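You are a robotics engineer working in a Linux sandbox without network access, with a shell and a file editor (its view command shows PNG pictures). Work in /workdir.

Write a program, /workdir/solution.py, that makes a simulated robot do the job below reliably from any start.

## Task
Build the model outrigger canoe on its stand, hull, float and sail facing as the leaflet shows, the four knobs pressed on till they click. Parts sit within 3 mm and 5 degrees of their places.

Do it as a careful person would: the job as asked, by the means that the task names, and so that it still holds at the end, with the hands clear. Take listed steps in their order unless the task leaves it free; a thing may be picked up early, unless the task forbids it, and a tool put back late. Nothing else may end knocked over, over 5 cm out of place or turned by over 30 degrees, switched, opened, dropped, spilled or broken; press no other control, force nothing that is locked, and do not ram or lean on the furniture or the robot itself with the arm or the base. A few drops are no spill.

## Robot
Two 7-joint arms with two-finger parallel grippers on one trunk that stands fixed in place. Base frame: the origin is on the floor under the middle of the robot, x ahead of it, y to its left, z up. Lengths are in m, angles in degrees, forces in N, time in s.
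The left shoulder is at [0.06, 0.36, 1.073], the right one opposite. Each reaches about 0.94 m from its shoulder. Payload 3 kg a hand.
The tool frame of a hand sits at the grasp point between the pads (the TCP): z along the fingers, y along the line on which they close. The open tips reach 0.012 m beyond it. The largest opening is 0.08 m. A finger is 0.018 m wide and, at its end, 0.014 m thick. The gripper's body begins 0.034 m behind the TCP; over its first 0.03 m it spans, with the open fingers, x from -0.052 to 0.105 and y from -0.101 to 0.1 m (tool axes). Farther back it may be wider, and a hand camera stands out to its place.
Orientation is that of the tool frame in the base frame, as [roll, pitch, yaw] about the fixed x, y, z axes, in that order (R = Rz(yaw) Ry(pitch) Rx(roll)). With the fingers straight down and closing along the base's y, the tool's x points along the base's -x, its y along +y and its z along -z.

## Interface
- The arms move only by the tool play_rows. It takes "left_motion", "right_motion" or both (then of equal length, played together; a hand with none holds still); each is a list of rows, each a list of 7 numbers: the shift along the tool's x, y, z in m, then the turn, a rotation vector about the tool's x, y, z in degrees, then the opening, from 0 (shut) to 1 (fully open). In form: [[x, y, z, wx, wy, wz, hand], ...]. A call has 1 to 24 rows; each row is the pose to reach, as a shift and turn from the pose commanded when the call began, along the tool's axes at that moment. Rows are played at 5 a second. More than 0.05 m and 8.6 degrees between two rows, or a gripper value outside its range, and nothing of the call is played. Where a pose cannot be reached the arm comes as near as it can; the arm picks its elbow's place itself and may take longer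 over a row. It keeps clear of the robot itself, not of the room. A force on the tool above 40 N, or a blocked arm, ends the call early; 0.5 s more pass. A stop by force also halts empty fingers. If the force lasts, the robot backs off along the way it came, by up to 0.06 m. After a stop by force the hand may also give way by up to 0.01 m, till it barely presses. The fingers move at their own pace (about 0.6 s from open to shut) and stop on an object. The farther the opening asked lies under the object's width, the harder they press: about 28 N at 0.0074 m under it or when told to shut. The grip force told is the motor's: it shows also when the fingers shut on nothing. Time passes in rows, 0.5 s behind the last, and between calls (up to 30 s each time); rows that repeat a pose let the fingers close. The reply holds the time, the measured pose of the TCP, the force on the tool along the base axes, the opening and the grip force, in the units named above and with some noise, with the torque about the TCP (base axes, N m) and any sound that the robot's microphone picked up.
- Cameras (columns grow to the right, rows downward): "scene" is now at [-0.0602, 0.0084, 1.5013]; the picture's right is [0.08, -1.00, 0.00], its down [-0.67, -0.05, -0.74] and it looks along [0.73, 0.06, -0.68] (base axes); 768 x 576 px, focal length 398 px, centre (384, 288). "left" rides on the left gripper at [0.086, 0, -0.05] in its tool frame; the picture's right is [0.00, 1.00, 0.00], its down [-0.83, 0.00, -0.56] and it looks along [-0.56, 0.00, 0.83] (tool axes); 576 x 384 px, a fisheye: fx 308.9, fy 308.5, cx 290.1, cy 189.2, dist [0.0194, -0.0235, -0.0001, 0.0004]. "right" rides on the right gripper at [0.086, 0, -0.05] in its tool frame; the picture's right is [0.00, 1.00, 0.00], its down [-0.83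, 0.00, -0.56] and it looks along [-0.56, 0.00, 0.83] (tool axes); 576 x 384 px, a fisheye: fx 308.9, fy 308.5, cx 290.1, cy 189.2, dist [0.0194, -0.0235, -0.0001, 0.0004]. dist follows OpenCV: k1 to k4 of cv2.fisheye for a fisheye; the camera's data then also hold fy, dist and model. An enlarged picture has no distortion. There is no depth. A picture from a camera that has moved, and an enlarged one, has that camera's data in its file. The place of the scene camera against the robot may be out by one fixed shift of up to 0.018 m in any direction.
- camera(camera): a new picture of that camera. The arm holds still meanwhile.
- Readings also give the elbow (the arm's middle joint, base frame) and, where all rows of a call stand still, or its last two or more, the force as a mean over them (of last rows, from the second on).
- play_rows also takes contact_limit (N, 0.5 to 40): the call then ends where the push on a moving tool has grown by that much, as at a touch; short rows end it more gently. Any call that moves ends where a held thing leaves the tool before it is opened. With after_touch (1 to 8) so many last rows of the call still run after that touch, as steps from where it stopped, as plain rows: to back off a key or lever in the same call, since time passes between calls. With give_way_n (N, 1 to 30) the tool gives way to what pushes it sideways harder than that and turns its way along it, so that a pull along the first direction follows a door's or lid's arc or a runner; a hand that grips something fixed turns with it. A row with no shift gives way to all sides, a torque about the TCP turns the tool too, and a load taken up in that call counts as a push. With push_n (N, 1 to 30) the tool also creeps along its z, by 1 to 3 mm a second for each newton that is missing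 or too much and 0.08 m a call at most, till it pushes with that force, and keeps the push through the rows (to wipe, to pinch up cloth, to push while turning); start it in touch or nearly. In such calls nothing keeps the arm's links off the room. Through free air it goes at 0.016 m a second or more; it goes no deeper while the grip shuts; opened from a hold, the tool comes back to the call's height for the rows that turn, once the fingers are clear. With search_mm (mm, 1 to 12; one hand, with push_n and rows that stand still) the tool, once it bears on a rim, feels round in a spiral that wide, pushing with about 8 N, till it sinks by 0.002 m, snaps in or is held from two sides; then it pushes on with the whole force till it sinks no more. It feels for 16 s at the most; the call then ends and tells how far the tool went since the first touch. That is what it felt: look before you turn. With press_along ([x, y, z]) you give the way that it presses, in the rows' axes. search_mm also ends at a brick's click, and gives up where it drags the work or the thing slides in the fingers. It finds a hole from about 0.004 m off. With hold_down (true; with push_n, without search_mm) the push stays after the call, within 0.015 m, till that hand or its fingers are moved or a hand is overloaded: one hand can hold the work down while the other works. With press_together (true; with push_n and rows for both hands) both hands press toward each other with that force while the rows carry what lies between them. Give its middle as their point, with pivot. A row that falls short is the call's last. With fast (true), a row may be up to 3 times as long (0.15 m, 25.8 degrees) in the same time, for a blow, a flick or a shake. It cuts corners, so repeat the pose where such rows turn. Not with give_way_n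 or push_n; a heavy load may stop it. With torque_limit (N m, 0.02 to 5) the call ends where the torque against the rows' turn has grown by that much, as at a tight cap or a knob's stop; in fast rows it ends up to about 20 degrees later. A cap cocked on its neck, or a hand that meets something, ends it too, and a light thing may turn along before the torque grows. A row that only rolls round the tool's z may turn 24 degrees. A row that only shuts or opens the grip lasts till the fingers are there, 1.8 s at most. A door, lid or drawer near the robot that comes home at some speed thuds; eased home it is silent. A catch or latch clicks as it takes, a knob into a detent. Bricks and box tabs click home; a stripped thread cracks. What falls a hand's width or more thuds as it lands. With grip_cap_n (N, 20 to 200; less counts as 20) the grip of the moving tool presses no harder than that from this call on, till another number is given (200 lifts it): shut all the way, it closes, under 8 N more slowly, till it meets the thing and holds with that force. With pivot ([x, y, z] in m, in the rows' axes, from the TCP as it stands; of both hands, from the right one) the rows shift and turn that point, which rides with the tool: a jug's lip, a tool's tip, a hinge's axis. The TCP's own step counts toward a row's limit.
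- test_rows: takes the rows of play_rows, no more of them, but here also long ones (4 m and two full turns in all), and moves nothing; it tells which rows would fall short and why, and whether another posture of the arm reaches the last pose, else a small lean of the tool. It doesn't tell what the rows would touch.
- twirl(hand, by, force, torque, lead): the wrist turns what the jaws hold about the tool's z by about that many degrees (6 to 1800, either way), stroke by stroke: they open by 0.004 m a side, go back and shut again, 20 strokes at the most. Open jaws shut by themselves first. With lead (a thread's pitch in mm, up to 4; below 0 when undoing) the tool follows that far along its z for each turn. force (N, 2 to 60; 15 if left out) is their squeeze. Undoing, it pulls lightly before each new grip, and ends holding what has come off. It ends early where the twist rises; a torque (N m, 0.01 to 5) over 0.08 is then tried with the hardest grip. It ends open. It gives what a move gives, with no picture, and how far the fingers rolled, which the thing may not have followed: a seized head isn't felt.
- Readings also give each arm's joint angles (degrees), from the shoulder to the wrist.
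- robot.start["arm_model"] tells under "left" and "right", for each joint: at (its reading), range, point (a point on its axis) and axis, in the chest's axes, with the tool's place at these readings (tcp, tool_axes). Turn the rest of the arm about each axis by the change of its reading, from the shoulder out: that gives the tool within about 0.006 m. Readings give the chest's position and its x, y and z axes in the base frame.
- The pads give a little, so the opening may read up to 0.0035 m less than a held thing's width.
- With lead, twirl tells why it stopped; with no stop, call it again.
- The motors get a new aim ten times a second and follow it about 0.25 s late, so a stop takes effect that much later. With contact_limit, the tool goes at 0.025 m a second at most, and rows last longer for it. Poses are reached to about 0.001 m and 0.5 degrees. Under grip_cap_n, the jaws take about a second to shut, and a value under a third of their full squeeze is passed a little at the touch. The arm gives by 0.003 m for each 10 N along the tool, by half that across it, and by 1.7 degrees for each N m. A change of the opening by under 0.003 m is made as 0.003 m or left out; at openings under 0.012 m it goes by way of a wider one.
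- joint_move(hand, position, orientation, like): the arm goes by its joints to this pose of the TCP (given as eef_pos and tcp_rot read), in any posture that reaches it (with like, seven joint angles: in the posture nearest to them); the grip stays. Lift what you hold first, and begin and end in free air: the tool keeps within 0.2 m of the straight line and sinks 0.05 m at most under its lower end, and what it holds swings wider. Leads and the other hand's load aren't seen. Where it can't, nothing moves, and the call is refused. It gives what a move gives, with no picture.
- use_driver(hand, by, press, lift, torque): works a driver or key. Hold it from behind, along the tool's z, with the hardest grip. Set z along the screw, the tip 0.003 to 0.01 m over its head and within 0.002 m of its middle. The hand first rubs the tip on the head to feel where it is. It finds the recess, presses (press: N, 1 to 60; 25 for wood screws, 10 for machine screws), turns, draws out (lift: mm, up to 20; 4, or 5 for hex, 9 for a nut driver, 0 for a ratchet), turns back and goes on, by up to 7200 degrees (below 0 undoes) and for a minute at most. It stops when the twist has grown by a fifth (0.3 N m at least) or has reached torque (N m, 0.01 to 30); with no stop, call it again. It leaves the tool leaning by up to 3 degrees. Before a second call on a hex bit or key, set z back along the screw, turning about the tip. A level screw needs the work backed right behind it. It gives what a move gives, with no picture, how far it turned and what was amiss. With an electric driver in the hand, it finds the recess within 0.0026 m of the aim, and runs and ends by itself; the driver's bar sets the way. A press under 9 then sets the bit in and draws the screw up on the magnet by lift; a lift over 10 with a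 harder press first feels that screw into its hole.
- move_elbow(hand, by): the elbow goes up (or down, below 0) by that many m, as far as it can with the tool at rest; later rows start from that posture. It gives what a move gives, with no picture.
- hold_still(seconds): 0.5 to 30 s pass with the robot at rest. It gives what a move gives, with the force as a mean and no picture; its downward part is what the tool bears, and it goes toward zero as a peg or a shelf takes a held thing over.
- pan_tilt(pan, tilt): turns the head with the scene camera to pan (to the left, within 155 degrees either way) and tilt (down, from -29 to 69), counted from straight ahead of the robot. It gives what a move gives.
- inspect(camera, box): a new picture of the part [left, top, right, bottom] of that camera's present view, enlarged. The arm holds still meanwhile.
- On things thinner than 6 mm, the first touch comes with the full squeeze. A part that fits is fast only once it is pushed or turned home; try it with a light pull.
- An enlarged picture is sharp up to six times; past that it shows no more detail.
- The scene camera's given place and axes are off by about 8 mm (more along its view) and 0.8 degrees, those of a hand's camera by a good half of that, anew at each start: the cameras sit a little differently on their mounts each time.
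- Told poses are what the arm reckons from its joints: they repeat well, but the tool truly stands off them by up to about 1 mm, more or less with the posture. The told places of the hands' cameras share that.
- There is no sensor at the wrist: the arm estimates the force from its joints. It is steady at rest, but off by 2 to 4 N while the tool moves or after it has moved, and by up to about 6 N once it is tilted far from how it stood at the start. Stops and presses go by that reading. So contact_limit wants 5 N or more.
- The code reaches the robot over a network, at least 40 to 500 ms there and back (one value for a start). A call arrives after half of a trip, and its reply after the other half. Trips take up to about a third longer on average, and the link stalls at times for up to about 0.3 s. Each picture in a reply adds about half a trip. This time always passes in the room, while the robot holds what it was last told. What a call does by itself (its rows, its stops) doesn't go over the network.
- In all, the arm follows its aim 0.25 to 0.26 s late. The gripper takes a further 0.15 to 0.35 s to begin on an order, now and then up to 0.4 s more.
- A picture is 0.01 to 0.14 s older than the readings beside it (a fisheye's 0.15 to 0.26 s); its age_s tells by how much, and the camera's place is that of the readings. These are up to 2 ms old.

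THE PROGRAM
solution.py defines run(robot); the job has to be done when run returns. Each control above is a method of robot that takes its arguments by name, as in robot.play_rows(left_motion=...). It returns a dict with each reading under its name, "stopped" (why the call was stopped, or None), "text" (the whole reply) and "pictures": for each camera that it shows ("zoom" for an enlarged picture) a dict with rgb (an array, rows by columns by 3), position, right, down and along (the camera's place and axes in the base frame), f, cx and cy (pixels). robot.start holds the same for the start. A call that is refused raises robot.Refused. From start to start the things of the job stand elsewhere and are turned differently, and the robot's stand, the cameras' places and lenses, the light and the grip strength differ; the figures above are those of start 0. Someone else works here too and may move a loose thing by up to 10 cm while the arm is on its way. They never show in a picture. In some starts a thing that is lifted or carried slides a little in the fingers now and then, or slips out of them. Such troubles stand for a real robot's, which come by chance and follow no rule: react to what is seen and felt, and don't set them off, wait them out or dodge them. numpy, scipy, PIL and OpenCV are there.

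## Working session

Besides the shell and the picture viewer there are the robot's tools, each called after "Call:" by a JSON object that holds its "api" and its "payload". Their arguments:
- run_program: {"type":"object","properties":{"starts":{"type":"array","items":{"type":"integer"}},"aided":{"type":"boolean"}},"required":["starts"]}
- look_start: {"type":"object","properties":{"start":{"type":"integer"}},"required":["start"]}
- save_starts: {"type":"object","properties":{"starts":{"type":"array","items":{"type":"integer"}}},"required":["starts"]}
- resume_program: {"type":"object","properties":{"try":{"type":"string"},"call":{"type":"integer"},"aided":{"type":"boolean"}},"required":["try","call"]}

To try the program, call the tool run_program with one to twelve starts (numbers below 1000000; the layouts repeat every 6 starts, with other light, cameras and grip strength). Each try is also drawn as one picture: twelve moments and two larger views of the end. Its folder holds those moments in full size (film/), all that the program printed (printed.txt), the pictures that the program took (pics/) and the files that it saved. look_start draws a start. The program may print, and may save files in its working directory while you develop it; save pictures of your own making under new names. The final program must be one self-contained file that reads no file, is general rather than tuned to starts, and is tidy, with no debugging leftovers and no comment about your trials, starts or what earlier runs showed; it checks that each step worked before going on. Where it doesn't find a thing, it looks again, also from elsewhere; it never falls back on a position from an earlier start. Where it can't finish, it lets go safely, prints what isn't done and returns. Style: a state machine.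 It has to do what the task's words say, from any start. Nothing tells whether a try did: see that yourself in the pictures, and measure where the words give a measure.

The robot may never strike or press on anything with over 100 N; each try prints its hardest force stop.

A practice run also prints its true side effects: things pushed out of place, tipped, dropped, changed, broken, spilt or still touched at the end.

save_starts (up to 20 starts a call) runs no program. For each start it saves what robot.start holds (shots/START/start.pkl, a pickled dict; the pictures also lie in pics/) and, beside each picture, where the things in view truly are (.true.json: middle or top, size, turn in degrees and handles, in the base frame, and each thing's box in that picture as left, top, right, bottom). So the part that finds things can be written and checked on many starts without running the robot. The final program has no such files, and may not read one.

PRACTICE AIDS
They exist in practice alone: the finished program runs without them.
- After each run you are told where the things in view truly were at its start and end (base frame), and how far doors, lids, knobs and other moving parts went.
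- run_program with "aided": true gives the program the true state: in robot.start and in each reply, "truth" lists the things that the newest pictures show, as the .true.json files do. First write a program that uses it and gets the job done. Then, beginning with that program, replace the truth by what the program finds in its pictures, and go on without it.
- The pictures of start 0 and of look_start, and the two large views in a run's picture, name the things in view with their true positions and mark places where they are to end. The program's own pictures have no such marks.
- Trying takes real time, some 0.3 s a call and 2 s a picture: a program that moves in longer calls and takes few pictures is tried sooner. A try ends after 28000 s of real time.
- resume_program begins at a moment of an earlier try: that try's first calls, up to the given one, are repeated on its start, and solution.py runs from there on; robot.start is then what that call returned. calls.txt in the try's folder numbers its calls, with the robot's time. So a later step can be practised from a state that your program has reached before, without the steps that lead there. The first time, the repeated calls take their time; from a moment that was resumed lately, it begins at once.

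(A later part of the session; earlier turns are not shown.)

```bash
cd /workdir && ls -la . dev src runs && cat src/10_geometry.py src/20_shapes.py src/40_fit.py
```

```text
.:
total 44
drwxr-xr-x  8 agent agent 4096 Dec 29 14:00 .
drwxr-xr-x 22 root  root  4096 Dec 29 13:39 ..
drwxr-xr-x  2 agent agent 4096 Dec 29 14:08 dev
drwxr-xr-x  2 agent agent 4096 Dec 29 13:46 pics
drwxr-xr-x 20 agent agent 4096 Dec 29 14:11 runs
drwxr-xr-x 14 agent agent 4096 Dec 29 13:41 shots
-rw-r--r--  1 agent agent 8503 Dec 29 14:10 solution.py
drwxr-xr-x  2 agent agent 4096 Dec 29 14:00 src
drwxr-xr-x  3 agent agent 4096 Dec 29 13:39 start0

dev:
total 60
drwxr-xr-x 2 agent agent 4096 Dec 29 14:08 .
drwxr-xr-x 8 agent agent 4096 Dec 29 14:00 ..
-rw-r--r-- 1 agent agent 4723 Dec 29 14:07 ba.py
-rw-r--r-- 1 agent agent 9463 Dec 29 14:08 ba_state.pkl
-rw-r--r-- 1 agent agent 3707 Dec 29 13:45 base.py
-rw-r--r-- 1 agent agent 1929 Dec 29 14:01 explore_common.py
-rw-r--r-- 1 agent agent 1533 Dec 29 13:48 kin.py
-rw-r--r-- 1 agent agent 1019 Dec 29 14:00 lib.py
-rw-r--r-- 1 agent agent  325 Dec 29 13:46 mont.py
-rw-r--r-- 1 agent agent 4357 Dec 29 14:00 pmodels.py
-rw-r--r-- 1 agent agent 1262 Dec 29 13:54 rect.py

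runs:
total 80
drwxr-xr-x 20 agent agent 4096 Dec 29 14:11 .
drwxr-xr-x  8 agent agent 4096 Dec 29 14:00 ..
drwxr-xr-x  3 agent agent 4096 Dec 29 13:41 002_start1
drwxr-xr-x  4 agent agent 4096 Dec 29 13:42 003_start0
drwxr-xr-x  4 agent agent 4096 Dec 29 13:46 004_start0
drwxr-xr-x  4 agent agent 4096 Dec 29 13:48 005_start0
drwxr-xr-x  4 agent agent 4096 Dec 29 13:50 006_start0
drwxr-xr-x  4 agent agent 4096 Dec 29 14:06 007_start0
drwxr-xr-x  4 agent agent 4096 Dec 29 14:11 008_start0
drwxr-xr-x  4 agent agent 4096 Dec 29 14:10 008_start1
drwxr-xr-x  4 agent agent 4096 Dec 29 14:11 008_start10
drwxr-xr-x  4 agent agent 4096 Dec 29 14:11 008_start11
drwxr-xr-x  4 agent agent 4096 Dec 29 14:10 008_start2
drwxr-xr-x  4 agent agent 4096 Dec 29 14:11 008_start3
drwxr-xr-x  4 agent agent 4096 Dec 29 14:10 008_start4
drwxr-xr-x  4 agent agent 4096 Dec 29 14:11 008_start5
drwxr-xr-x  4 agent agent 4096 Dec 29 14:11 008_start6
drwxr-xr-x  4 agent agent 4096 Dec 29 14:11 008_start7
drwxr-xr-x  4 agent agent 4096 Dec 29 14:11 008_start8
drwxr-xr-x  4 agent agent 4096 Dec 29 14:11 008_start9

src:
total 28
drwxr-xr-x 2 agent agent 4096 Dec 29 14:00 .
drwxr-xr-x 8 agent agent 4096 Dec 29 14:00 ..
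-rw-r--r-- 1 agent agent 1963 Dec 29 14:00 10_geometry.py
-rw-r--r-- 1 agent agent 5451 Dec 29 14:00 20_shapes.py
-rw-r--r-- 1 agent agent 5702 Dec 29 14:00 40_fit.py
import itertools
from dataclasses import dataclass, field

import cv2
import numpy as np
from scipy.spatial import ConvexHull, cKDTree
from scipy.spatial.transform import Rotation

MM = 0.001
DEG = np.pi / 180
UP = np.array([0.0, 0.0, 1.0])


# ---------------------------------------------------------------- geometry

def turn(axis, degrees):
    """Rotation matrix about the axis 'x', 'y' or 'z'."""
    return Rotation.from_euler(axis, degrees, degrees=True).as_matrix()


def frame(position=(0, 0, 0), rotation=np.eye(3)):
    pose = np.eye(4)
    pose[:3, :3], pose[:3, 3] = rotation, position
    return pose


def flat(x, y, z, yaw=0.0):
    return frame((x, y, z), turn('z', yaw))


def inverse(pose):
    return frame(-pose[:3, :3].T @ pose[:3, 3], pose[:3, :3].T)


def carry(pose, points):
    return np.asarray(points) @ pose[:3, :3].T + pose[:3, 3]


def shifted(pose, shift):
    return frame(pose[:3, 3] + shift, pose[:3, :3])


def raised(pose, height):
    return shifted(pose, UP * height)


def rotvec(rotation):
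    return Rotation.from_matrix(rotation).as_rotvec()


def nudged(pose, step):
    """The pose shifted by step[:3] and turned about its own origin by step[3:]."""
    return frame(pose[:3, 3] + step[:3], Rotation.from_rotvec(step[3:]).as_matrix() @ pose[:3, :3])


def difference(pose, origin):
    """The step that nudges origin onto pose."""
    return np.r_[pose[:3, 3] - origin[:3, 3], rotvec(pose[:3, :3] @ origin[:3, :3].T)]


def apart(a, b):
    """Distance and angle (degrees) between two poses."""
    step = difference(a, b)
    return np.linalg.norm(step[:3]), np.linalg.norm(step[3:]) / DEG


def between(a, b, share):
    return nudged(a, difference(b, a) * share)


def yaw_of(pose):
    return np.arctan2(pose[1, 0], pose[0, 0]) / DEG


def lean_of(pose):
    return np.arccos(np.clip(pose[2, 2], -1, 1)) / DEG


def unit(vectors):
    return vectors / (np.linalg.norm(vectors, axis=-1, keepdims=True) + 1e-12)


# ------------------------------------------------------------------ shapes

class Shape:
    """A rigid shape made of lofted solids and rims of holes. It is described in mm."""

    def __init__(self):
        self.blocks, self.quads, self.lines, self.patches = [], [], [], []

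    def loft(self, rings, colour, convex=True, crease=32, drawn=True):
        rings = np.array(rings, float) * MM
        ahead = np.roll(rings, -1, 1)
        centres = rings.mean(1, keepdims=True)
        sides = unit(np.cross(ahead[1:] - rings[:-1], rings[1:] - ahead[:-1]))
        outward = (rings + ahead) / 2 - centres
        sides *= np.sign(np.sum(sides * (outward[1:] + outward[:-1])))
        caps = []
        for end, inner in ((0, 1), (-1, -2)):
            normal = unit(np.cross(rings[end] - centres[end], ahead[end] - centres[end]).sum(0))
            normal *= np.sign(normal @ (centres[end] - centres[inner])[0])
            caps.append(np.broadcast_to(normal, (1, *rings.shape[1:])))
            self.quads += [(a, b, centres[end, 0], centres[end, 0]) for a, b in zip(rings[end], ahead[end])]
        self.quads += zip(*(c.reshape(-1, 3) for c in (rings[:-1], ahead[:-1], ahead[1:], rings[1:])))
        faces = np.concatenate([caps[0], sides, caps[1]])
        solid = len(self.blocks)
        if drawn:
            self._add_lines(rings, ahead, faces[:-1], faces[1:], crease, solid)
            self._add_lines(rings[:-1], rings[1:], sides, np.roll(sides, 1, 1), crease, solid)
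        pieces = [rings] if convex else [rings[i:i + 2] for i in range(len(rings) - 1)]
        self.blocks += [(piece.reshape(-1, 3), colour, solid) for piece in pieces]
        return solid

    def _add_lines(self, start, end, left, right, crease, solid):
        start, end, left, right = (a.reshape(-1, 3) for a in (start, end, left, right))
        sharp = np.sum(left * right, 1) <= np.cos(crease * DEG)
        self.lines.append(np.c_[start, end, left, right, sharp, np.full(len(start), solid)])

    def prism(self, outline, low, high, colour, **options):
        return self.loft([[(x, y, z) for x, y in outline] for z in (low, high)], colour, **options)

    def box(self, x, y, z, colour, **options):
        return self.prism(rectangle(x, y), *z, colour, **options)

    def lathe(self, x, y, profile, colour, sides=20, **options):
        return self.loft([[(a, b, z) for a, b in circle(x, y, r, sides)] for z, r in profile], colour, **options)

    def rim(self, ring, normal, solid, colour=None):
        """The outline of a hole or of a coloured patch in a flat face."""
        ring = np.array(ring, float) * MM
        normals = np.broadcast_to(np.array(normal, float), ring.shape)
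        self._add_lines(ring, np.roll(ring, -1, 0), normals, normals, 0, solid)
        self.patches.append((ring, normals[0], colour))

    def finish(self):
        self.lines = np.concatenate(self.lines) if self.lines else np.zeros((0, 14))
        self.corners = np.concatenate([block[0] for block in self.blocks])
        self.low, self.high = self.corners.min(0), self.corners.max(0)
        self.middle = (self.low + self.high) / 2
        self.radius = np.linalg.norm(self.corners - self.middle, axis=1).max()
        self.planes = [np.unique(ConvexHull(block[0]).equations.round(5), axis=0) for block in self.blocks]
        self._cloud = None
        return self

    @property
    def cloud(self):
        """Points some 3 mm apart all over the surface."""
        if self._cloud is None:
            points = []
            for a, b, c, d in self.quads:
                u = np.linspace(0, 1, 2 + int(np.linalg.norm(b - a) / (3 * MM)))[:, None, None]
                v = np.linspace(0, 1, 2 + int(np.linalg.norm(d - a) / (3 * MM)))[None, :, None]
                points.append(((a + u * (b - a)) * (1 - v) + (d + u * (c - d)) * v).reshape(-1, 3))
            points = np.concatenate(points)
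            self._cloud = points[np.unique(np.round(points / (2.5 * MM)), axis=0, return_index=True)[1]]
        return self._cloud

    def hides(self, eye, points, solids):
        """Which points lie behind this shape. A point isn't hidden by the solid that it belongs to."""
        rays = points - eye
        reach = 1 - 0.3 * MM / np.linalg.norm(rays, axis=1)
        hidden = np.zeros(len(points), bool)
        for (corners, _, solid), planes in zip(self.blocks, self.planes):
            centre = corners.mean(0) - eye
            size = np.linalg.norm(corners - eye - centre, axis=1).max()
            near = np.linalg.norm(np.cross(unit(rays), centre), axis=1) < size
            index = np.flatnonzero(near & ~hidden & (solids != solid))
            rate = rays[index] @ planes[:, :3].T
            rate[np.abs(rate) < 1e-12] = 1e-12
            crossing = -(planes[:, :3] @ eye + planes[:, 3] + 0.03 * MM) / rate
            enter = np.where(rate < 0, crossing, 0).max(1, initial=0)
            leave = np.where(rate > 0, crossing, 1).min(1, initial=1)
            hidden[index] = enter < np.minimum(leave, reach[index])
        return hidden


def rectangle(x, y):
    return [(x[0], y[0]), (x[1], y[0]), (x[1], y[1]), (x[0], y[1])]


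def circle(x, y, radius, sides=20):
    angles = np.arange(sides) * 2 * np.pi / sides
    return list(zip(x + radius * np.cos(angles), y + radius * np.sin(angles)))


def at_height(outline, z):
    return [(x, y, z) for x, y in outline]


def span(size, middle=0.0):
    return middle - size / 2, middle + size / 2


# ----------------------------------------------------- fitting shapes to edges

class View:
    """An undistorted picture and the pose of its camera (x right, y down, z along)."""

    def __init__(self, picture, pose=None):
        self.rgb = picture['rgb']
        self.f = picture['f']
        self.centre = np.array([picture['cx'], picture['cy']]) - 0.5
        self.size = np.array(self.rgb.shape[1::-1])
        self.pose = told_pose(picture) if pose is None else pose
        self.covers = []
        soft = np.sqrt(cv2.GaussianBlur(self.rgb.astype(np.float32), (0, 0), 0.9) + 4)
        self.features = soft @ np.array([[0.5, 1.2, 0.6], [0.5, -1.2, 0.6], [0.5, 0, -1.2]], np.float32)

    def project(self, points):
        local = (points - self.pose[:3, 3]) @ self.pose[:3, :3]
        return self.centre + self.f * local[..., :2] / np.maximum(local[..., 2:], 1e-3)

    def rays(self, pixels):
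        local = (np.atleast_2d(pixels) - self.centre) / self.f
        return np.c_[local, np.ones(len(local))] @ self.pose[:3, :3].T

    def onto_height(self, pixels, z):
        rays = self.rays(pixels)
        return self.pose[:3, 3] + rays * (z - self.pose[2, 3]) / rays[:, 2:]

    def inside(self, pixels, margin=3):
        return np.all((pixels > margin) & (pixels < self.size - 1 - margin), -1)

    def hidden(self, points, scene, owner=None, solids=None):
        """Which points lie behind one of the (shape, pose) pairs; solids belong to the pair owner."""
        eye, none = self.pose[:3, 3], np.full(len(points), -1)
        hidden = np.zeros(len(points), bool)
        rays = unit(points - eye)
        for pair in scene + self.covers:
            shape, back = pair[0], inverse(pair[1])
            off_ray = np.linalg.norm(np.cross(rays, carry(pair[1], shape.middle) - eye), axis=1)
            index = np.flatnonzero((off_ray < shape.radius) & ~hidden)
            if len(index):
                own = solids if pair is owner else none
                hidden[index] = shape.hides(carry(back, eye), carry(back, points[index]), own[index])
        return hidden


def told_pose(picture):
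    axes = np.column_stack([picture['right'], picture['down'], picture['along']])
    return frame(picture['position'], Rotation.from_matrix(axes).as_matrix())


class Outline:
    """Points on the edges of one shape that a view shows, with the picture's contrast across them."""

    def __init__(self, view, shape, pose, scene, reach, spacing=5):
        self.view, self.reach = view, reach
        lines = shape.lines
        eye = carry(inverse(pose), view.pose[:3, 3])
        toward = unit(eye - (lines[:, 0:3] + lines[:, 3:6]) / 2)
        left, right = (np.sum(lines[:, i:i + 3] * toward, 1) for i in (6, 9))
        shown = (left * right < 0) | ((lines[:, 12] > 0) & (np.maximum(left, right) > 0.1))
        ends = view.project(carry(pose, lines[:, :6].reshape(-1, 2, 3)))
        length = np.linalg.norm(ends[:, 1] - ends[:, 0], axis=1)
        counts = np.where(shown & (length > 0.7) & (length < 6000), np.maximum(1, length // spacing), 0).astype(int)
        line = np.repeat(np.arange(len(lines)), counts)
        share = (np.arange(len(line)) - np.repeat(np.cumsum(counts) - counts, counts) + 0.5) / counts[line]
        local = lines[line, 0:3] + share[:, None] * (lines[line, 3:6] - lines[line, 0:3])
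        points = carry(pose, local)
        keep = view.inside(view.project(points))
        own = (shape, pose)
        keep[keep] = ~view.hidden(points[keep], scene + [own], own, lines[line[keep], 13])
        self.line, self.share, self.local = line[keep], share[keep], local[keep]
        self.weight = np.minimum(1, length / np.maximum(counts, 1) / spacing)[self.line]
        self.pixels = view.project(points[keep])
        along = unit(ends[self.line, 1] - ends[self.line, 0])
        self.normal = along[:, ::-1] * [1, -1]
        self.offsets = np.arange(-reach - 1, reach + 1.25, 0.5)
        self.contrast = self._contrast(along) if len(self.line) else np.zeros((0, len(self.offsets)))

    def _contrast(self, along):
        steps = np.r_[self.offsets[0] - [1, 0.5], self.offsets, self.offsets[-1] + [0.5, 1]]
        across = self.pixels[:, None] + steps[None, :, None] * self.normal[:, None]
        profile = 0
        for slide in (-2, 0, 2):
            grid = (across + slide * (along * self.weight[:, None])[:, None]).astype(np.float32)
            profile = profile + cv2.remap(self.view.features, grid, None, cv2.INTER_LINEAR,
                                          borderMode=cv2.BORDER_REPLICATE)
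        return np.linalg.norm(profile[:, 4:] - profile[:, :-4], axis=2) / 6

    def peaks(self):
        """Per point and offset: the exact offset of a contrast peak there, and how clear it is (0 to 1)."""
        before, here, after = self.contrast[:, :-2], self.contrast[:, 1:-1], self.contrast[:, 2:]
        peak = (here > before) & (here >= after)
        fine = 0.25 * (after - before) / np.maximum(2 * here - before - after, 1e-6)
        floor = 0.03 + 2.5 * np.median(self.contrast) if self.contrast.size else 1
        return self.offsets[1:-1] + np.clip(fine, -0.25, 0.25), peak * here ** 2 / (here ** 2 + floor ** 2)

    def slopes(self, pose):
        """How a nudge of the pose moves each point across its edge, in pixels."""
        view = self.view
        points = carry(pose, self.local)
        local = (points - view.pose[:3, 3]) @ view.pose[:3, :3]
        depth = local[:, 2:]
        by_shift = np.c_[self.normal, -np.sum(self.normal * local[:, :2], 1, keepdims=True) / depth]
        by_shift = (view.f * by_shift / depth) @ view.pose[:3, :3].T
        return np.c_[by_shift, np.cross(points - pose[:3, 3], by_shift)]
```

```bash
cd /workdir && cat dev/pmodels.py dev/lib.py dev/kin.py dev/base.py solution.py
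```

```text
# parametric models, for measuring
P0=dict(
 st_h=14,st_top=23,st_L=260,st_W=160,hc_y=45,hc_l=101.5,hc_w=24,hc_ol=111.5,hc_ow=34,fc_y=-50,fc_l=81.5,fc_w=22,fc_ol=91.5,fc_ow=32,
 h_deck=44,h_w=24,h_x1=100,h_x2=125,h_w2=21.5,h_x3=145,h_w3=17.5,h_x4=165,h_w4=11.5,h_x5=185,h_w5=4,h_bot=10,h_b2=11,h_b3=14,h_b4=22,h_b5=36,h_e=0.7,
 hk_l=100,hk_w=23,peg_x=125,peg_l=20,peg_w=8,peg_top=54,pin_x=58,pin_r=3,pin_top=64,pin_z1=61,pin_r2=1.8,
 in_w=31,sp0=77,sp1=96,hold=52,ms0=9,ms1=41,ms_x=25,ms_w=11,
 f_r=12,f_z=22,f_rz=12,f_x1=-70,f_x2=-90,f_r2=10.5,f_x3=-110,f_r3=6.5,f_x4=-125,f_r4=2.8,f_x5=70,f_x6=90,f_r6=10.7,f_z6=23,f_x7=110,f_r7=6.5,f_z7=29,f_x8=125,f_r8=2.8,f_z8=37,
 fk_l=80,fk_w=21,fp_r=6,fp_top=44,fpin_x=58,fpin_top=64,fpin_z1=61,
 c_h=12,c_x0=-48,c_w0=21,c_x1=-36,c_w1=20.5,c_x2=-15,c_w2=18,c_x3=10,c_w3=12.2,c_x4=35,c_w4=5,cs_x=-25.5,cs_l=21.2,cs_w=9.2,
 pr_w=8,pr_x0=13,pr_x1=29,pr_z1=24,pr_x2=35,pr_z2=42,pr_x3=42,pr_z3=47,pr_x4=48,pr_z4=40,pr_x5=45,pr_z5=20,pr_x6=35,pr_z6=4,
 s_l=48,s_w=22,s_top=19,s_z=10,sp_l=30.5,sp_w=18.5,
 b_l=145,b_w=14,b_h=10,b_x=47.5,b_r=3.6,
 k_r=8,k_z=11,k_top=15,k_r2=5,k_hole=3,
 m_L=70,m_h=8,m_l=46,m_top=33,m_s=12,
 pad_x=9,pad_t=8.5,pad_z0=-6,pad_z1=12,fin_t=14,fin_z0=-6,fin_z1=11.5,fin_x=8.8,
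)
def pmodels(P,names=None):
    globals().update(P); M={}
    want=lambda n: names is None or n in names
    if want('stand'):
        s=Shape(); s.box(span(st_L),span(st_W),(0,st_h),'dark')
        for y,l,w,ol,ow in((hc_y,hc_l,hc_w,hc_ol,hc_ow),(fc_y,fc_l,fc_w,fc_ol,fc_ow)):
            i=s.box(span(ol),span(ow,y),(st_h,st_top),'dark'); s.rim(at_height(rectangle(span(l),span(w,y)),st_top),UP,i)
        M['stand']=s
    if want('hull'):
        s=Shape(); st=[(h_x1,h_w,h_bot),(h_x2,h_w2,h_b2),(h_x3,h_w3,h_b3),(h_x4,h_w4,h_b4),(h_x5,h_w5,h_b5)]
        st=[(-x,w,b) for x,w,b in st[::-1]]+st; a=np.linspace(0,np.pi,13)
        i=s.loft([[(x,w*np.sign(np.cos(t))*abs(np.cos(t))**h_e,h_deck-(h_deck-b)*abs(np.sin(t))**h_e) for t in a] for x,w,b in st],'brown',crease=45)
        for x in((-sp1,-sp0),(sp0,sp1),(-hold,ms0),(ms1,hold)): s.rim(at_height(rectangle(x,span(in_w)),h_deck),UP,i)
        s.rim(at_height(rectangle(span(ms_w,ms_x),span(ms_w)),h_deck),UP,i)
        s.box(span(hk_l),span(hk_w),(0,16),'brown')
        for e in(-1,1):
            s.box(span(peg_l,e*peg_x),span(peg_w),(h_deck,peg_top),'tan')
            s.lathe(e*pin_x,0,[(h_deck,pin_r),(pin_z1,pin_r),(pin_top,pin_r2)],'tan',crease=50)
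        M['hull']=s
    if want('float'):
        s=Shape(); st=[(f_x4,f_r4,f_z),(f_x3,f_r3,f_z),(f_x2,f_r2,f_z),(f_x1,f_r,f_z),(f_x5,f_r,f_z),(f_x6,f_r6,f_z6),(f_x7,f_r7,f_z7),(f_x8,f_r8,f_z8)]
        s.loft([[(x,y,z+c*f_rz/f_r) for y,c in circle(0,0,r)] for x,r,z in st],'tan',convex=False,crease=50)
        s.box(span(fk_l),span(fk_w),(0,16),'tan')
        for e in(-1,1):
            s.lathe(e*fpin_x,0,[(28,fp_r),(fp_top,fp_r)],'tan')
            s.lathe(e*fpin_x,0,[(fp_top,pin_r),(fpin_z1,pin_r),(fpin_top,pin_r2)],'tan',crease=50)
        M['float']=s
    if want('cover'):
        s=Shape(); side=[(c_x0,c_w0),(c_x1,c_w1),(c_x2,c_w2),(c_x3,c_w3),(c_x4,c_w4)]
        i=s.prism(side+[(x,-y) for x,y in side[::-1]],0,c_h,'yellow')
        s.rim(at_height(rectangle(span(cs_l,cs_x),span(cs_w)),c_h),UP,i)
        s.loft([[(a[0],-pr_w/2,a[1]),(b[0],-pr_w/2,b[1]),(b[0],pr_w/2,b[1]),(a[0],pr_w/2,a[1])] for a,b in
           [((pr_x0,c_h),(pr_x6,pr_z6)),((pr_x1,pr_z1),(pr_x5,pr_z5)),((pr_x2,pr_z2),(pr_x4,pr_z4)),((pr_x3,pr_z3),(pr_x3+.1,pr_z3-.1))]],'yellow',convex=False)
        M['cover']=s
    if want('seat'):
        s=Shape(); s.box(span(s_w),span(s_l),(s_z,s_top),'teal'); s.box(span(sp_w),span(sp_l),(0,s_z),'teal'); M['seat']=s
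    if want('boom'):
        s=Shape(); i=s.box(span(b_l),span(b_w),(0,b_h),'brown')
        for e in(-1,1):
            s.rim(at_height(circle(e*b_x,0,b_r),b_h),UP,i); s.rim(at_height(circle(e*b_x,0,b_r),0),-UP,i)
        M['boom']=s
    if want('knob'):
        s=Shape(); i=s.lathe(0,0,[(0,k_r),(k_z,k_r),(k_top,k_r2)],'red'); s.rim(at_height(circle(0,0,k_hole),0),-UP,i); M['knob']=s
    if want('holder'):
        s=Shape(); s.box(span(m_L),span(m_L),(0,m_h),'brown'); i=s.box(span(m_l),span(m_l),(m_h,m_top),'brown')
        s.rim(at_height(rectangle(span(m_s),span(m_s)),m_top),UP,i); M['holder']=s
    for s in M.values(): s.finish()
    return M
import pickle, glob, os, sys
from PIL import Image
def _load(*names):
    for n in names:
        exec(compile(open(n).read(),n,'exec'),globals())
def load(f): return pickle.load(open(f,'rb'))
_load('/workdir/src/10_geometry.py','/workdir/src/20_shapes.py','/workdir/src/40_fit.py','/workdir/dev/pmodels.py')
np.set_printoptions(precision=3,suppress=True,linewidth=200)
def draw(view,scene,k=1,im=None):
    if im is None: im=cv2.resize(view.rgb,None,fx=k,fy=k,interpolation=cv2.INTER_CUBIC)
    for pr in scene:
        o=Outline(view,pr[0],pr[1],[q for q in scene if q is not pr],2,spacing=4)
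        for u,v in (o.pixels+0.5)*k-0.5: cv2.circle(im,(int(round(u*16)),int(round(v*16))),10,(0,255,0),-1,cv2.LINE_AA,4)
    return im
def grid(ims,cols,f):
    w=max(i.shape[1] for i in ims); h=max(i.shape[0] for i in ims)
    W=np.zeros((h*((len(ims)+cols-1)//cols),w*cols,3),np.uint8)
    for k,i in enumerate(ims): W[(k//cols)*h:(k//cols)*h+i.shape[0],(k%cols)*w:(k%cols)*w+i.shape[1]]=i
    Image.fromarray(W).save(f)
import numpy as np
from scipy.spatial.transform import Rotation as Rot
class Arm:
    def __init__(s,start,h):
        m=start['arm_model'][h]; C=np.array(start['chest axes']).T; c=np.array(start['chest position'])
        s.q0=np.radians(m['at']); s.lim=np.radians(m['range'])
        s.P=np.array(m['point'])@C.T+c; s.A=np.array(m['axis'])@C.T; s.A/=np.linalg.norm(s.A,axis=1)[:,None]
        s.p=C@np.array(m['tcp'])+c; s.R=C@np.array(m['tool_axes']).T
    def fk(s,q):
        q=np.atleast_2d(q); n=len(q); R=np.tile(np.eye(3),(n,1,1)); t=np.zeros((n,3)); Ps=[];As=[]
        for i in range(7):
            Ps.append(R@s.P[i]+t); As.append(R@s.A[i])
            Ri=Rot.from_rotvec(np.outer(q[:,i]-s.q0[i],s.A[i])).as_matrix()
            t=t+np.einsum('nij,nj->ni',R,s.P[i]-Ri@s.P[i]); R=R@Ri
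        return R@s.p+t,R@s.R,np.stack(Ps,1),np.stack(As,1)
    def ik(s,p,R,q,it=60):
        p=np.atleast_2d(p); R=np.array(R).reshape(-1,3,3); q=np.tile(q,(len(p),1)) if np.ndim(q)==1 else q.copy()
        for k in range(it):
            x,Q,P,A=s.fk(q)
            e=np.c_[p-x,0.3*Rot.from_matrix(R@Q.transpose(0,2,1)).as_rotvec()]
            J=np.concatenate([np.cross(A,x[:,None]-P),0.3*A],2).transpose(0,2,1)
            dq=np.einsum('nji,nj->ni',J,np.linalg.solve(J@J.transpose(0,2,1)+1e-4*np.eye(6),e[...,None])[...,0])
            dq*=np.minimum(1,0.3/(np.abs(dq).max(1,keepdims=True)+1e-9))
            q=np.clip(q+dq,s.lim[:,0],s.lim[:,1]); q[:,3]=np.maximum(q[:,3],np.radians(28))
        return q,np.linalg.norm(e,axis=1)
import numpy as np, pickle, time
from scipy.spatial.transform import Rotation as Rot
import cv2
from PIL import Image

def Rof(rpy): return Rot.from_euler('xyz', rpy, degrees=True).as_matrix()
def down(yaw=0, pitch=0):
    # fingers down; yaw about base z; pitch>0 leans fingertips to the camera side's opposite
    return Rot.from_euler('z', yaw, degrees=True).as_matrix() @ np.diag([-1.,1,-1]) @ Rot.from_euler('y', pitch, degrees=True).as_matrix()

class Bot:
    def __init__(s, robot):
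        s.r=robot; s.last=robot.start
        s.cmd={h:(np.array(s.last[h+'_eef_pos']), Rof(s.last[h+'_tcp_rot'])) for h in ('left','right')}
        s.grip={h:min(1,s.last[h+'_grip_width']/0.08) for h in ('left','right')}
        s.shots=[]
    def pose(s,h): return np.array(s.last[h+'_eef_pos']), Rof(s.last[h+'_tcp_rot'])
    def move(s,h,p,R=None,g=None,step=0.04,**kw):
        p0,R0=s.pose(h)
        if R is None: R=R0
        if g is not None: s.grip[h]=g
        d=R0.T@(np.array(p)-p0); w=Rot.from_matrix(R0.T@R).as_rotvec(degrees=True)
        n=int(max(1,np.ceil(np.linalg.norm(d)/step),np.ceil(np.linalg.norm(w)/8.0)))
        if n>23:
            f=22/n
            s.move(h,p0+f*(np.array(p)-p0),R0@Rot.from_rotvec(w*f,degrees=True).as_matrix(),g,step,**kw)
            return s.move(h,p,R,g,step,**kw)
        rows=[[*(d*(i+1)/n),*(w*(i+1)/n),s.grip[h]] for i in range(n)]
        rows=[[float(x) for x in r] for r in rows]
        s.last=s.r.play_rows(**{h+'_motion':rows},**kw)
        p1,R1=s.pose(h)
        print(h,'->',np.round(p,4),'got',p1,s.last[h+'_tcp_rot'],s.last['stopped'],s.last[h+'_ft_force'],s.last[h+'_grip_width'],s.last['time_s'],list(s.last.get('pictures',{})))
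        return s.last
    def keep(s,name,rep,cam):
        pic=dict(rep['pictures'][cam]); pic['truth']=rep.get('truth'); pic['name']=name
        pic['read']={k:v for k,v in s.last.items() if k not in('pictures','truth')}
        s.shots.append(pic); Image.fromarray(pic['rgb']).save(name+'.png')
        pickle.dump(pic,open(name+'.pkl','wb'))
        return pic
    def cam(s,c,name): return s.keep(name,s.r.camera(camera=c),c)
    def zoom(s,c,box,name): return s.keep(name,s.r.inspect(camera=c,box=[int(round(b)) for b in box]),'zoom')

def project(pic,P):
    P=np.atleast_2d(P)-pic['position']
    x,y,z=P@pic['right'],P@pic['down'],P@pic['along']
    if pic.get('model')=='fisheye':
        r=np.hypot(x,y)+1e-12; t=np.arctan2(r,z); k=pic['dist']
        td=t*(1+k[0]*t**2+k[1]*t**4+k[2]*t**6+k[3]*t**8)
        return np.c_[pic['cx']+pic['f']*td*x/r, pic['cy']+pic['fy']*td*y/r]
    return np.c_[pic['cx']+pic['f']*x/z, pic['cy']+pic.get('fy',pic['f'])*y/z]

def tilted(az,tilt,flip=True):
    """fingers lean toward azimuth az by tilt; camera on the upper side if flip"""
    R=Rot.from_euler('z',az,degrees=True).as_matrix()@Rot.from_euler('y',-tilt,degrees=True).as_matrix()@np.diag([-1.,1,-1])
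    return R@np.diag([-1.,-1,1]) if flip else R
def rpy(R): return [float(x) for x in Rot.from_matrix(R).as_euler('xyz',degrees=True)]
def jm(b,h,p,R,like=None):
    kw={} if like is None else {'like':[float(x) for x in like]}
    try:
        b.last=b.r.joint_move(hand=h,position=[float(x) for x in p],orientation=rpy(R),**kw)
        print('jm',h,np.round(p,3),b.last[h+'_eef_pos'],b.last[h+'_tcp_rot'],b.last[h+'_joint angles'],b.last['stopped'],b.last['time_s'])
        return True
    except b.r.Refused as e:
        print('refused',h,p,e); return False
def zoomat(b,c,P,w,name,asp=0.75):
    pic=b.r.camera(camera=c)['pictures'][c]
    u,v=project(pic,P)[0]; H,W=pic['rgb'].shape[:2]
    h=w*asp
    u=np.clip(u,w/2,W-w/2); v=np.clip(v,h/2,H-h/2)
    return b.zoom(c,[u-w/2,v-h/2,u+w/2,v+h/2],name)
import numpy as np, pickle, time
from scipy.spatial.transform import Rotation as Rot
import cv2
from PIL import Image

def Rof(rpy): return Rot.from_euler('xyz', rpy, degrees=True).as_matrix()
def down(yaw=0, pitch=0):
    # fingers down; yaw about base z; pitch>0 leans fingertips to the camera side's opposite
    return Rot.from_euler('z', yaw, degrees=True).as_matrix() @ np.diag([-1.,1,-1]) @ Rot.from_euler('y', pitch, degrees=True).as_matrix()

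class Bot:
    def __init__(s, robot):
        s.r=robot; s.last=robot.start
        s.cmd={h:(np.array(s.last[h+'_eef_pos']), Rof(s.last[h+'_tcp_rot'])) for h in ('left','right')}
        s.grip={h:min(1,s.last[h+'_grip_width']/0.08) for h in ('left','right')}
        s.shots=[]
    def pose(s,h): return np.array(s.last[h+'_eef_pos']), Rof(s.last[h+'_tcp_rot'])
    def move(s,h,p,R=None,g=None,step=0.04,**kw):
        p0,R0=s.pose(h)
        if R is None: R=R0
        if g is not None: s.grip[h]=g
        d=R0.T@(np.array(p)-p0); w=Rot.from_matrix(R0.T@R).as_rotvec(degrees=True)
        n=int(max(1,np.ceil(np.linalg.norm(d)/step),np.ceil(np.linalg.norm(w)/8.0)))
        if n>23:
            f=22/n
            s.move(h,p0+f*(np.array(p)-p0),R0@Rot.from_rotvec(w*f,degrees=True).as_matrix(),g,step,**kw)
            return s.move(h,p,R,g,step,**kw)
        rows=[[*(d*(i+1)/n),*(w*(i+1)/n),s.grip[h]] for i in range(n)]
        rows=[[float(x) for x in r] for r in rows]
        s.last=s.r.play_rows(**{h+'_motion':rows},**kw)
        p1,R1=s.pose(h)
        print(h,'->',np.round(p,4),'got',p1,s.last[h+'_tcp_rot'],s.last['stopped'],s.last[h+'_ft_force'],s.last[h+'_grip_width'],s.last['time_s'],list(s.last.get('pictures',{})))
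        return s.last
    def keep(s,name,rep,cam):
        pic=dict(rep['pictures'][cam]); pic['truth']=rep.get('truth'); pic['name']=name
        pic['read']={k:v for k,v in s.last.items() if k not in('pictures','truth')}
        s.shots.append(pic); Image.fromarray(pic['rgb']).save(name+'.png')
        pickle.dump(pic,open(name+'.pkl','wb'))
        return pic
    def cam(s,c,name): return s.keep(name,s.r.camera(camera=c),c)
    def zoom(s,c,box,name): return s.keep(name,s.r.inspect(camera=c,box=[int(round(b)) for b in box]),'zoom')

def project(pic,P):
    P=np.atleast_2d(P)-pic['position']
    x,y,z=P@pic['right'],P@pic['down'],P@pic['along']
    if pic.get('model')=='fisheye':
        r=np.hypot(x,y)+1e-12; t=np.arctan2(r,z); k=pic['dist']
        td=t*(1+k[0]*t**2+k[1]*t**4+k[2]*t**6+k[3]*t**8)
        return np.c_[pic['cx']+pic['f']*td*x/r, pic['cy']+pic['fy']*td*y/r]
    return np.c_[pic['cx']+pic['f']*x/z, pic['cy']+pic.get('fy',pic['f'])*y/z]

def tilted(az,tilt,flip=True):
    """fingers lean toward azimuth az by tilt; camera on the upper side if flip"""
    R=Rot.from_euler('z',az,degrees=True).as_matrix()@Rot.from_euler('y',-tilt,degrees=True).as_matrix()@np.diag([-1.,1,-1])
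    return R@np.diag([-1.,-1,1]) if flip else R
def rpy(R): return [float(x) for x in Rot.from_matrix(R).as_euler('xyz',degrees=True)]
def jm(b,h,p,R,like=None):
    kw={} if like is None else {'like':[float(x) for x in like]}
    try:
        b.last=b.r.joint_move(hand=h,position=[float(x) for x in p],orientation=rpy(R),**kw)
        print('jm',h,np.round(p,3),b.last[h+'_eef_pos'],b.last[h+'_tcp_rot'],b.last[h+'_joint angles'],b.last['stopped'],b.last['time_s'])
        return True
    except b.r.Refused as e:
        print('refused',h,p,e); return False
def zoomat(b,c,P,w,name,asp=0.75):
    pic=b.r.camera(camera=c)['pictures'][c]
    u,v=project(pic,P)[0]; H,W=pic['rgb'].shape[:2]
    h=w*asp
    u=np.clip(u,w/2,W-w/2); v=np.clip(v,h/2,H-h/2)
    return b.zoom(c,[u-w/2,v-h/2,u+w/2,v+h/2],name)
import numpy as np
from scipy.spatial.transform import Rotation as Rot
class Arm:
    def __init__(s,start,h):
        m=start['arm_model'][h]; C=np.array(start['chest axes']).T; c=np.array(start['chest position'])
        s.q0=np.radians(m['at']); s.lim=np.radians(m['range'])
        s.P=np.array(m['point'])@C.T+c; s.A=np.array(m['axis'])@C.T; s.A/=np.linalg.norm(s.A,axis=1)[:,None]
        s.p=C@np.array(m['tcp'])+c; s.R=C@np.array(m['tool_axes']).T
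    def fk(s,q):
        q=np.atleast_2d(q); n=len(q); R=np.tile(np.eye(3),(n,1,1)); t=np.zeros((n,3)); Ps=[];As=[]
        for i in range(7):
            Ps.append(R@s.P[i]+t); As.append(R@s.A[i])
            Ri=Rot.from_rotvec(np.outer(q[:,i]-s.q0[i],s.A[i])).as_matrix()
            t=t+np.einsum('nij,nj->ni',R,s.P[i]-Ri@s.P[i]); R=R@Ri
        return R@s.p+t,R@s.R,np.stack(Ps,1),np.stack(As,1)
    def ik(s,p,R,q,it=60):
        p=np.atleast_2d(p); R=np.array(R).reshape(-1,3,3); q=np.tile(q,(len(p),1)) if np.ndim(q)==1 else q.copy()
        for k in range(it):
            x,Q,P,A=s.fk(q)
            e=np.c_[p-x,0.3*Rot.from_matrix(R@Q.transpose(0,2,1)).as_rotvec()]
            J=np.concatenate([np.cross(A,x[:,None]-P),0.3*A],2).transpose(0,2,1)
            dq=np.einsum('nji,nj->ni',J,np.linalg.solve(J@J.transpose(0,2,1)+1e-4*np.eye(6),e[...,None])[...,0])
            dq*=np.minimum(1,0.3/(np.abs(dq).max(1,keepdims=True)+1e-9))
            q=np.clip(q+dq,s.lim[:,0],s.lim[:,1]); q[:,3]=np.maximum(q[:,3],np.radians(28))
        return q,np.linalg.norm(e,axis=1)

CAMP=np.array([0.086,0,-0.05])
GR=np.array([[x,y,z] for x,y,z in [(0,.055,.012),(0,-.055,.012),(.025,.1,-.034),(-.025,.1,-.034),(.025,-.1,-.034),(-.025,-.1,-.034),(.105,0,-.04),(-.052,0,-.045),(.105,0,-.08),(.03,.1,-.1),(-.03,.1,-.1),(.03,-.1,-.1),(-.03,-.1,-.1)]])
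class X:
    def __init__(s,robot):
        s.b=Bot(robot); s.arms={h:Arm(robot.start,h) for h in('left','right')}
    def solve(s,h,p,R):
        q0=np.radians(s.b.last[h+'_joint angles']); best=None
        sg=-1 if h=='left' else 1
        for j7 in (q0[6],-2.6,-1.2,0.3,1.5):
            qq=np.array([sg*np.arctan2(p[1]+sg*0.36,p[0]-0.06),0.4,0,1.9,0,0.8,j7])
            q,e=s.arms[h].ik(p,R,qq); P=s.arms[h].fk(q)[2][0]
            if e[0]>1e-4 or P[:,1].min()<-0.47 or P[3:,2].min()<0.9: continue
            c=np.abs(q[0]-q0).sum()
            if best is None or c<best[1]: best=(q[0],c)
        return None if best is None else best[0]
    def go(s,h,p,R):
        q=s.solve(h,np.array(p),R)
        if q is None: print('no ik',h,p); return False
        return jm(s.b,h,p,R,np.degrees(q))
    def view(s,h,T,dist,az,lean,w,name,flip=True,up=0):
        R=tilted(az,lean+34-up if flip else lean-34+up,flip)
        a=np.radians(34+up*(-1 if flip else 1)*0); 
        al=R@np.array([-0.56,0,0.83]); p=np.array(T)-al*dist-R@CAMP
        G=GR@R.T+p
        if G[:,2].min()<0.82 or (G[:,0].max()>0.93 and abs(p[1])<0.33): print('unsafe',name,G[:,2].min(),G[:,0].max()); return
        cur=s.b.pose(h)
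        if cur[0][2]<0.93: s.b.move(h,cur[0]+[-0.02,0,0.95-cur[0][2]])
        if s.go(h,p+[0,0,max(0,0.95-p[2])],R):
            if p[2]<0.95: s.b.move(h,p,R)
            s.b.zoom(h,[290-w/2,189-w/2,290+w/2,189+w/2],h[0]+'_'+name)
    def fingers(s,h):
        p,R=s.b.pose(h)
        for g in (0,0.25,0.6,1):
            s.b.move(h,p,R,g=g); s.b.move(h,p,R,g=g)
            w=90+170*g
            s.b.zoom(h,[290-w,250,290+w,384],h[0]+'_fing%d'%(g*100))

def run(robot):
    x=X(robot); b=x.b
    b.move('left',[0.45,0.45,1.1],down())
    b.move('right',[0.42,-0.33,1.1],down())
    b.last=robot.pan_tilt(pan=4,tilt=42)
    sc=b.cam('scene','scene')
    for n,(y0,y1) in dict(sL=(0.02,0.62),sR=(-0.42,0.18),sA=(-0.42,0.62)).items():
        uv=project(sc,[[xx,y,z] for xx in(0.55,1.05) for y in(y0,y1) for z in(0.74,0.80)])
        b.zoom('scene',[*uv.min(0),*uv.max(0)],n)
    for h in('left','right'):
        b.zoom(h,[90,225,490,384],h[0]+'_f100')
        p,R=b.pose(h); b.move(h,p,R,g=0.25)
        b.zoom(h,[160,225,420,384],h[0]+'_f25')
    if abs(robot.start['left_eef_pos'][0]-0.667)<1e-3:
        b.move('left',[0.66,0.1,0.9],down(0))
        np.set_printoptions(precision=2,suppress=True)
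        for st in ([0,0,0],[0,0,0],[.0003,0,0],[.0003,0,0],[.0003,0,0],[-.0003,0,0],[-.0003,0,0],[0,.0003,0],[0,.0003,0],[0,-.0003,0],[0,0,.0003],[0,0,.0003],[0,0,.005],[0,0,.005],[0,0,-.005],[0,0,0],[0.002,0,0],[0,0,0],[-0.002,0,0]):
            p0=np.array(b.last['left_eef_pos'])
            b.last=robot.play_rows(left_motion=[[*st,0,0,0,0.25]])
            print(np.array(st)*1e3,(np.array(b.last['left_eef_pos'])-[0.66,0.1,0.9])*1e3,b.last['left_tcp_rot'],b.last['left_ft_force'],b.last['time_s'])
        print(robot.test_rows(left_motion=[[-0.1,0,0,0,0,0,1],[-0.3,0,0,0,0,0,1]]))
```

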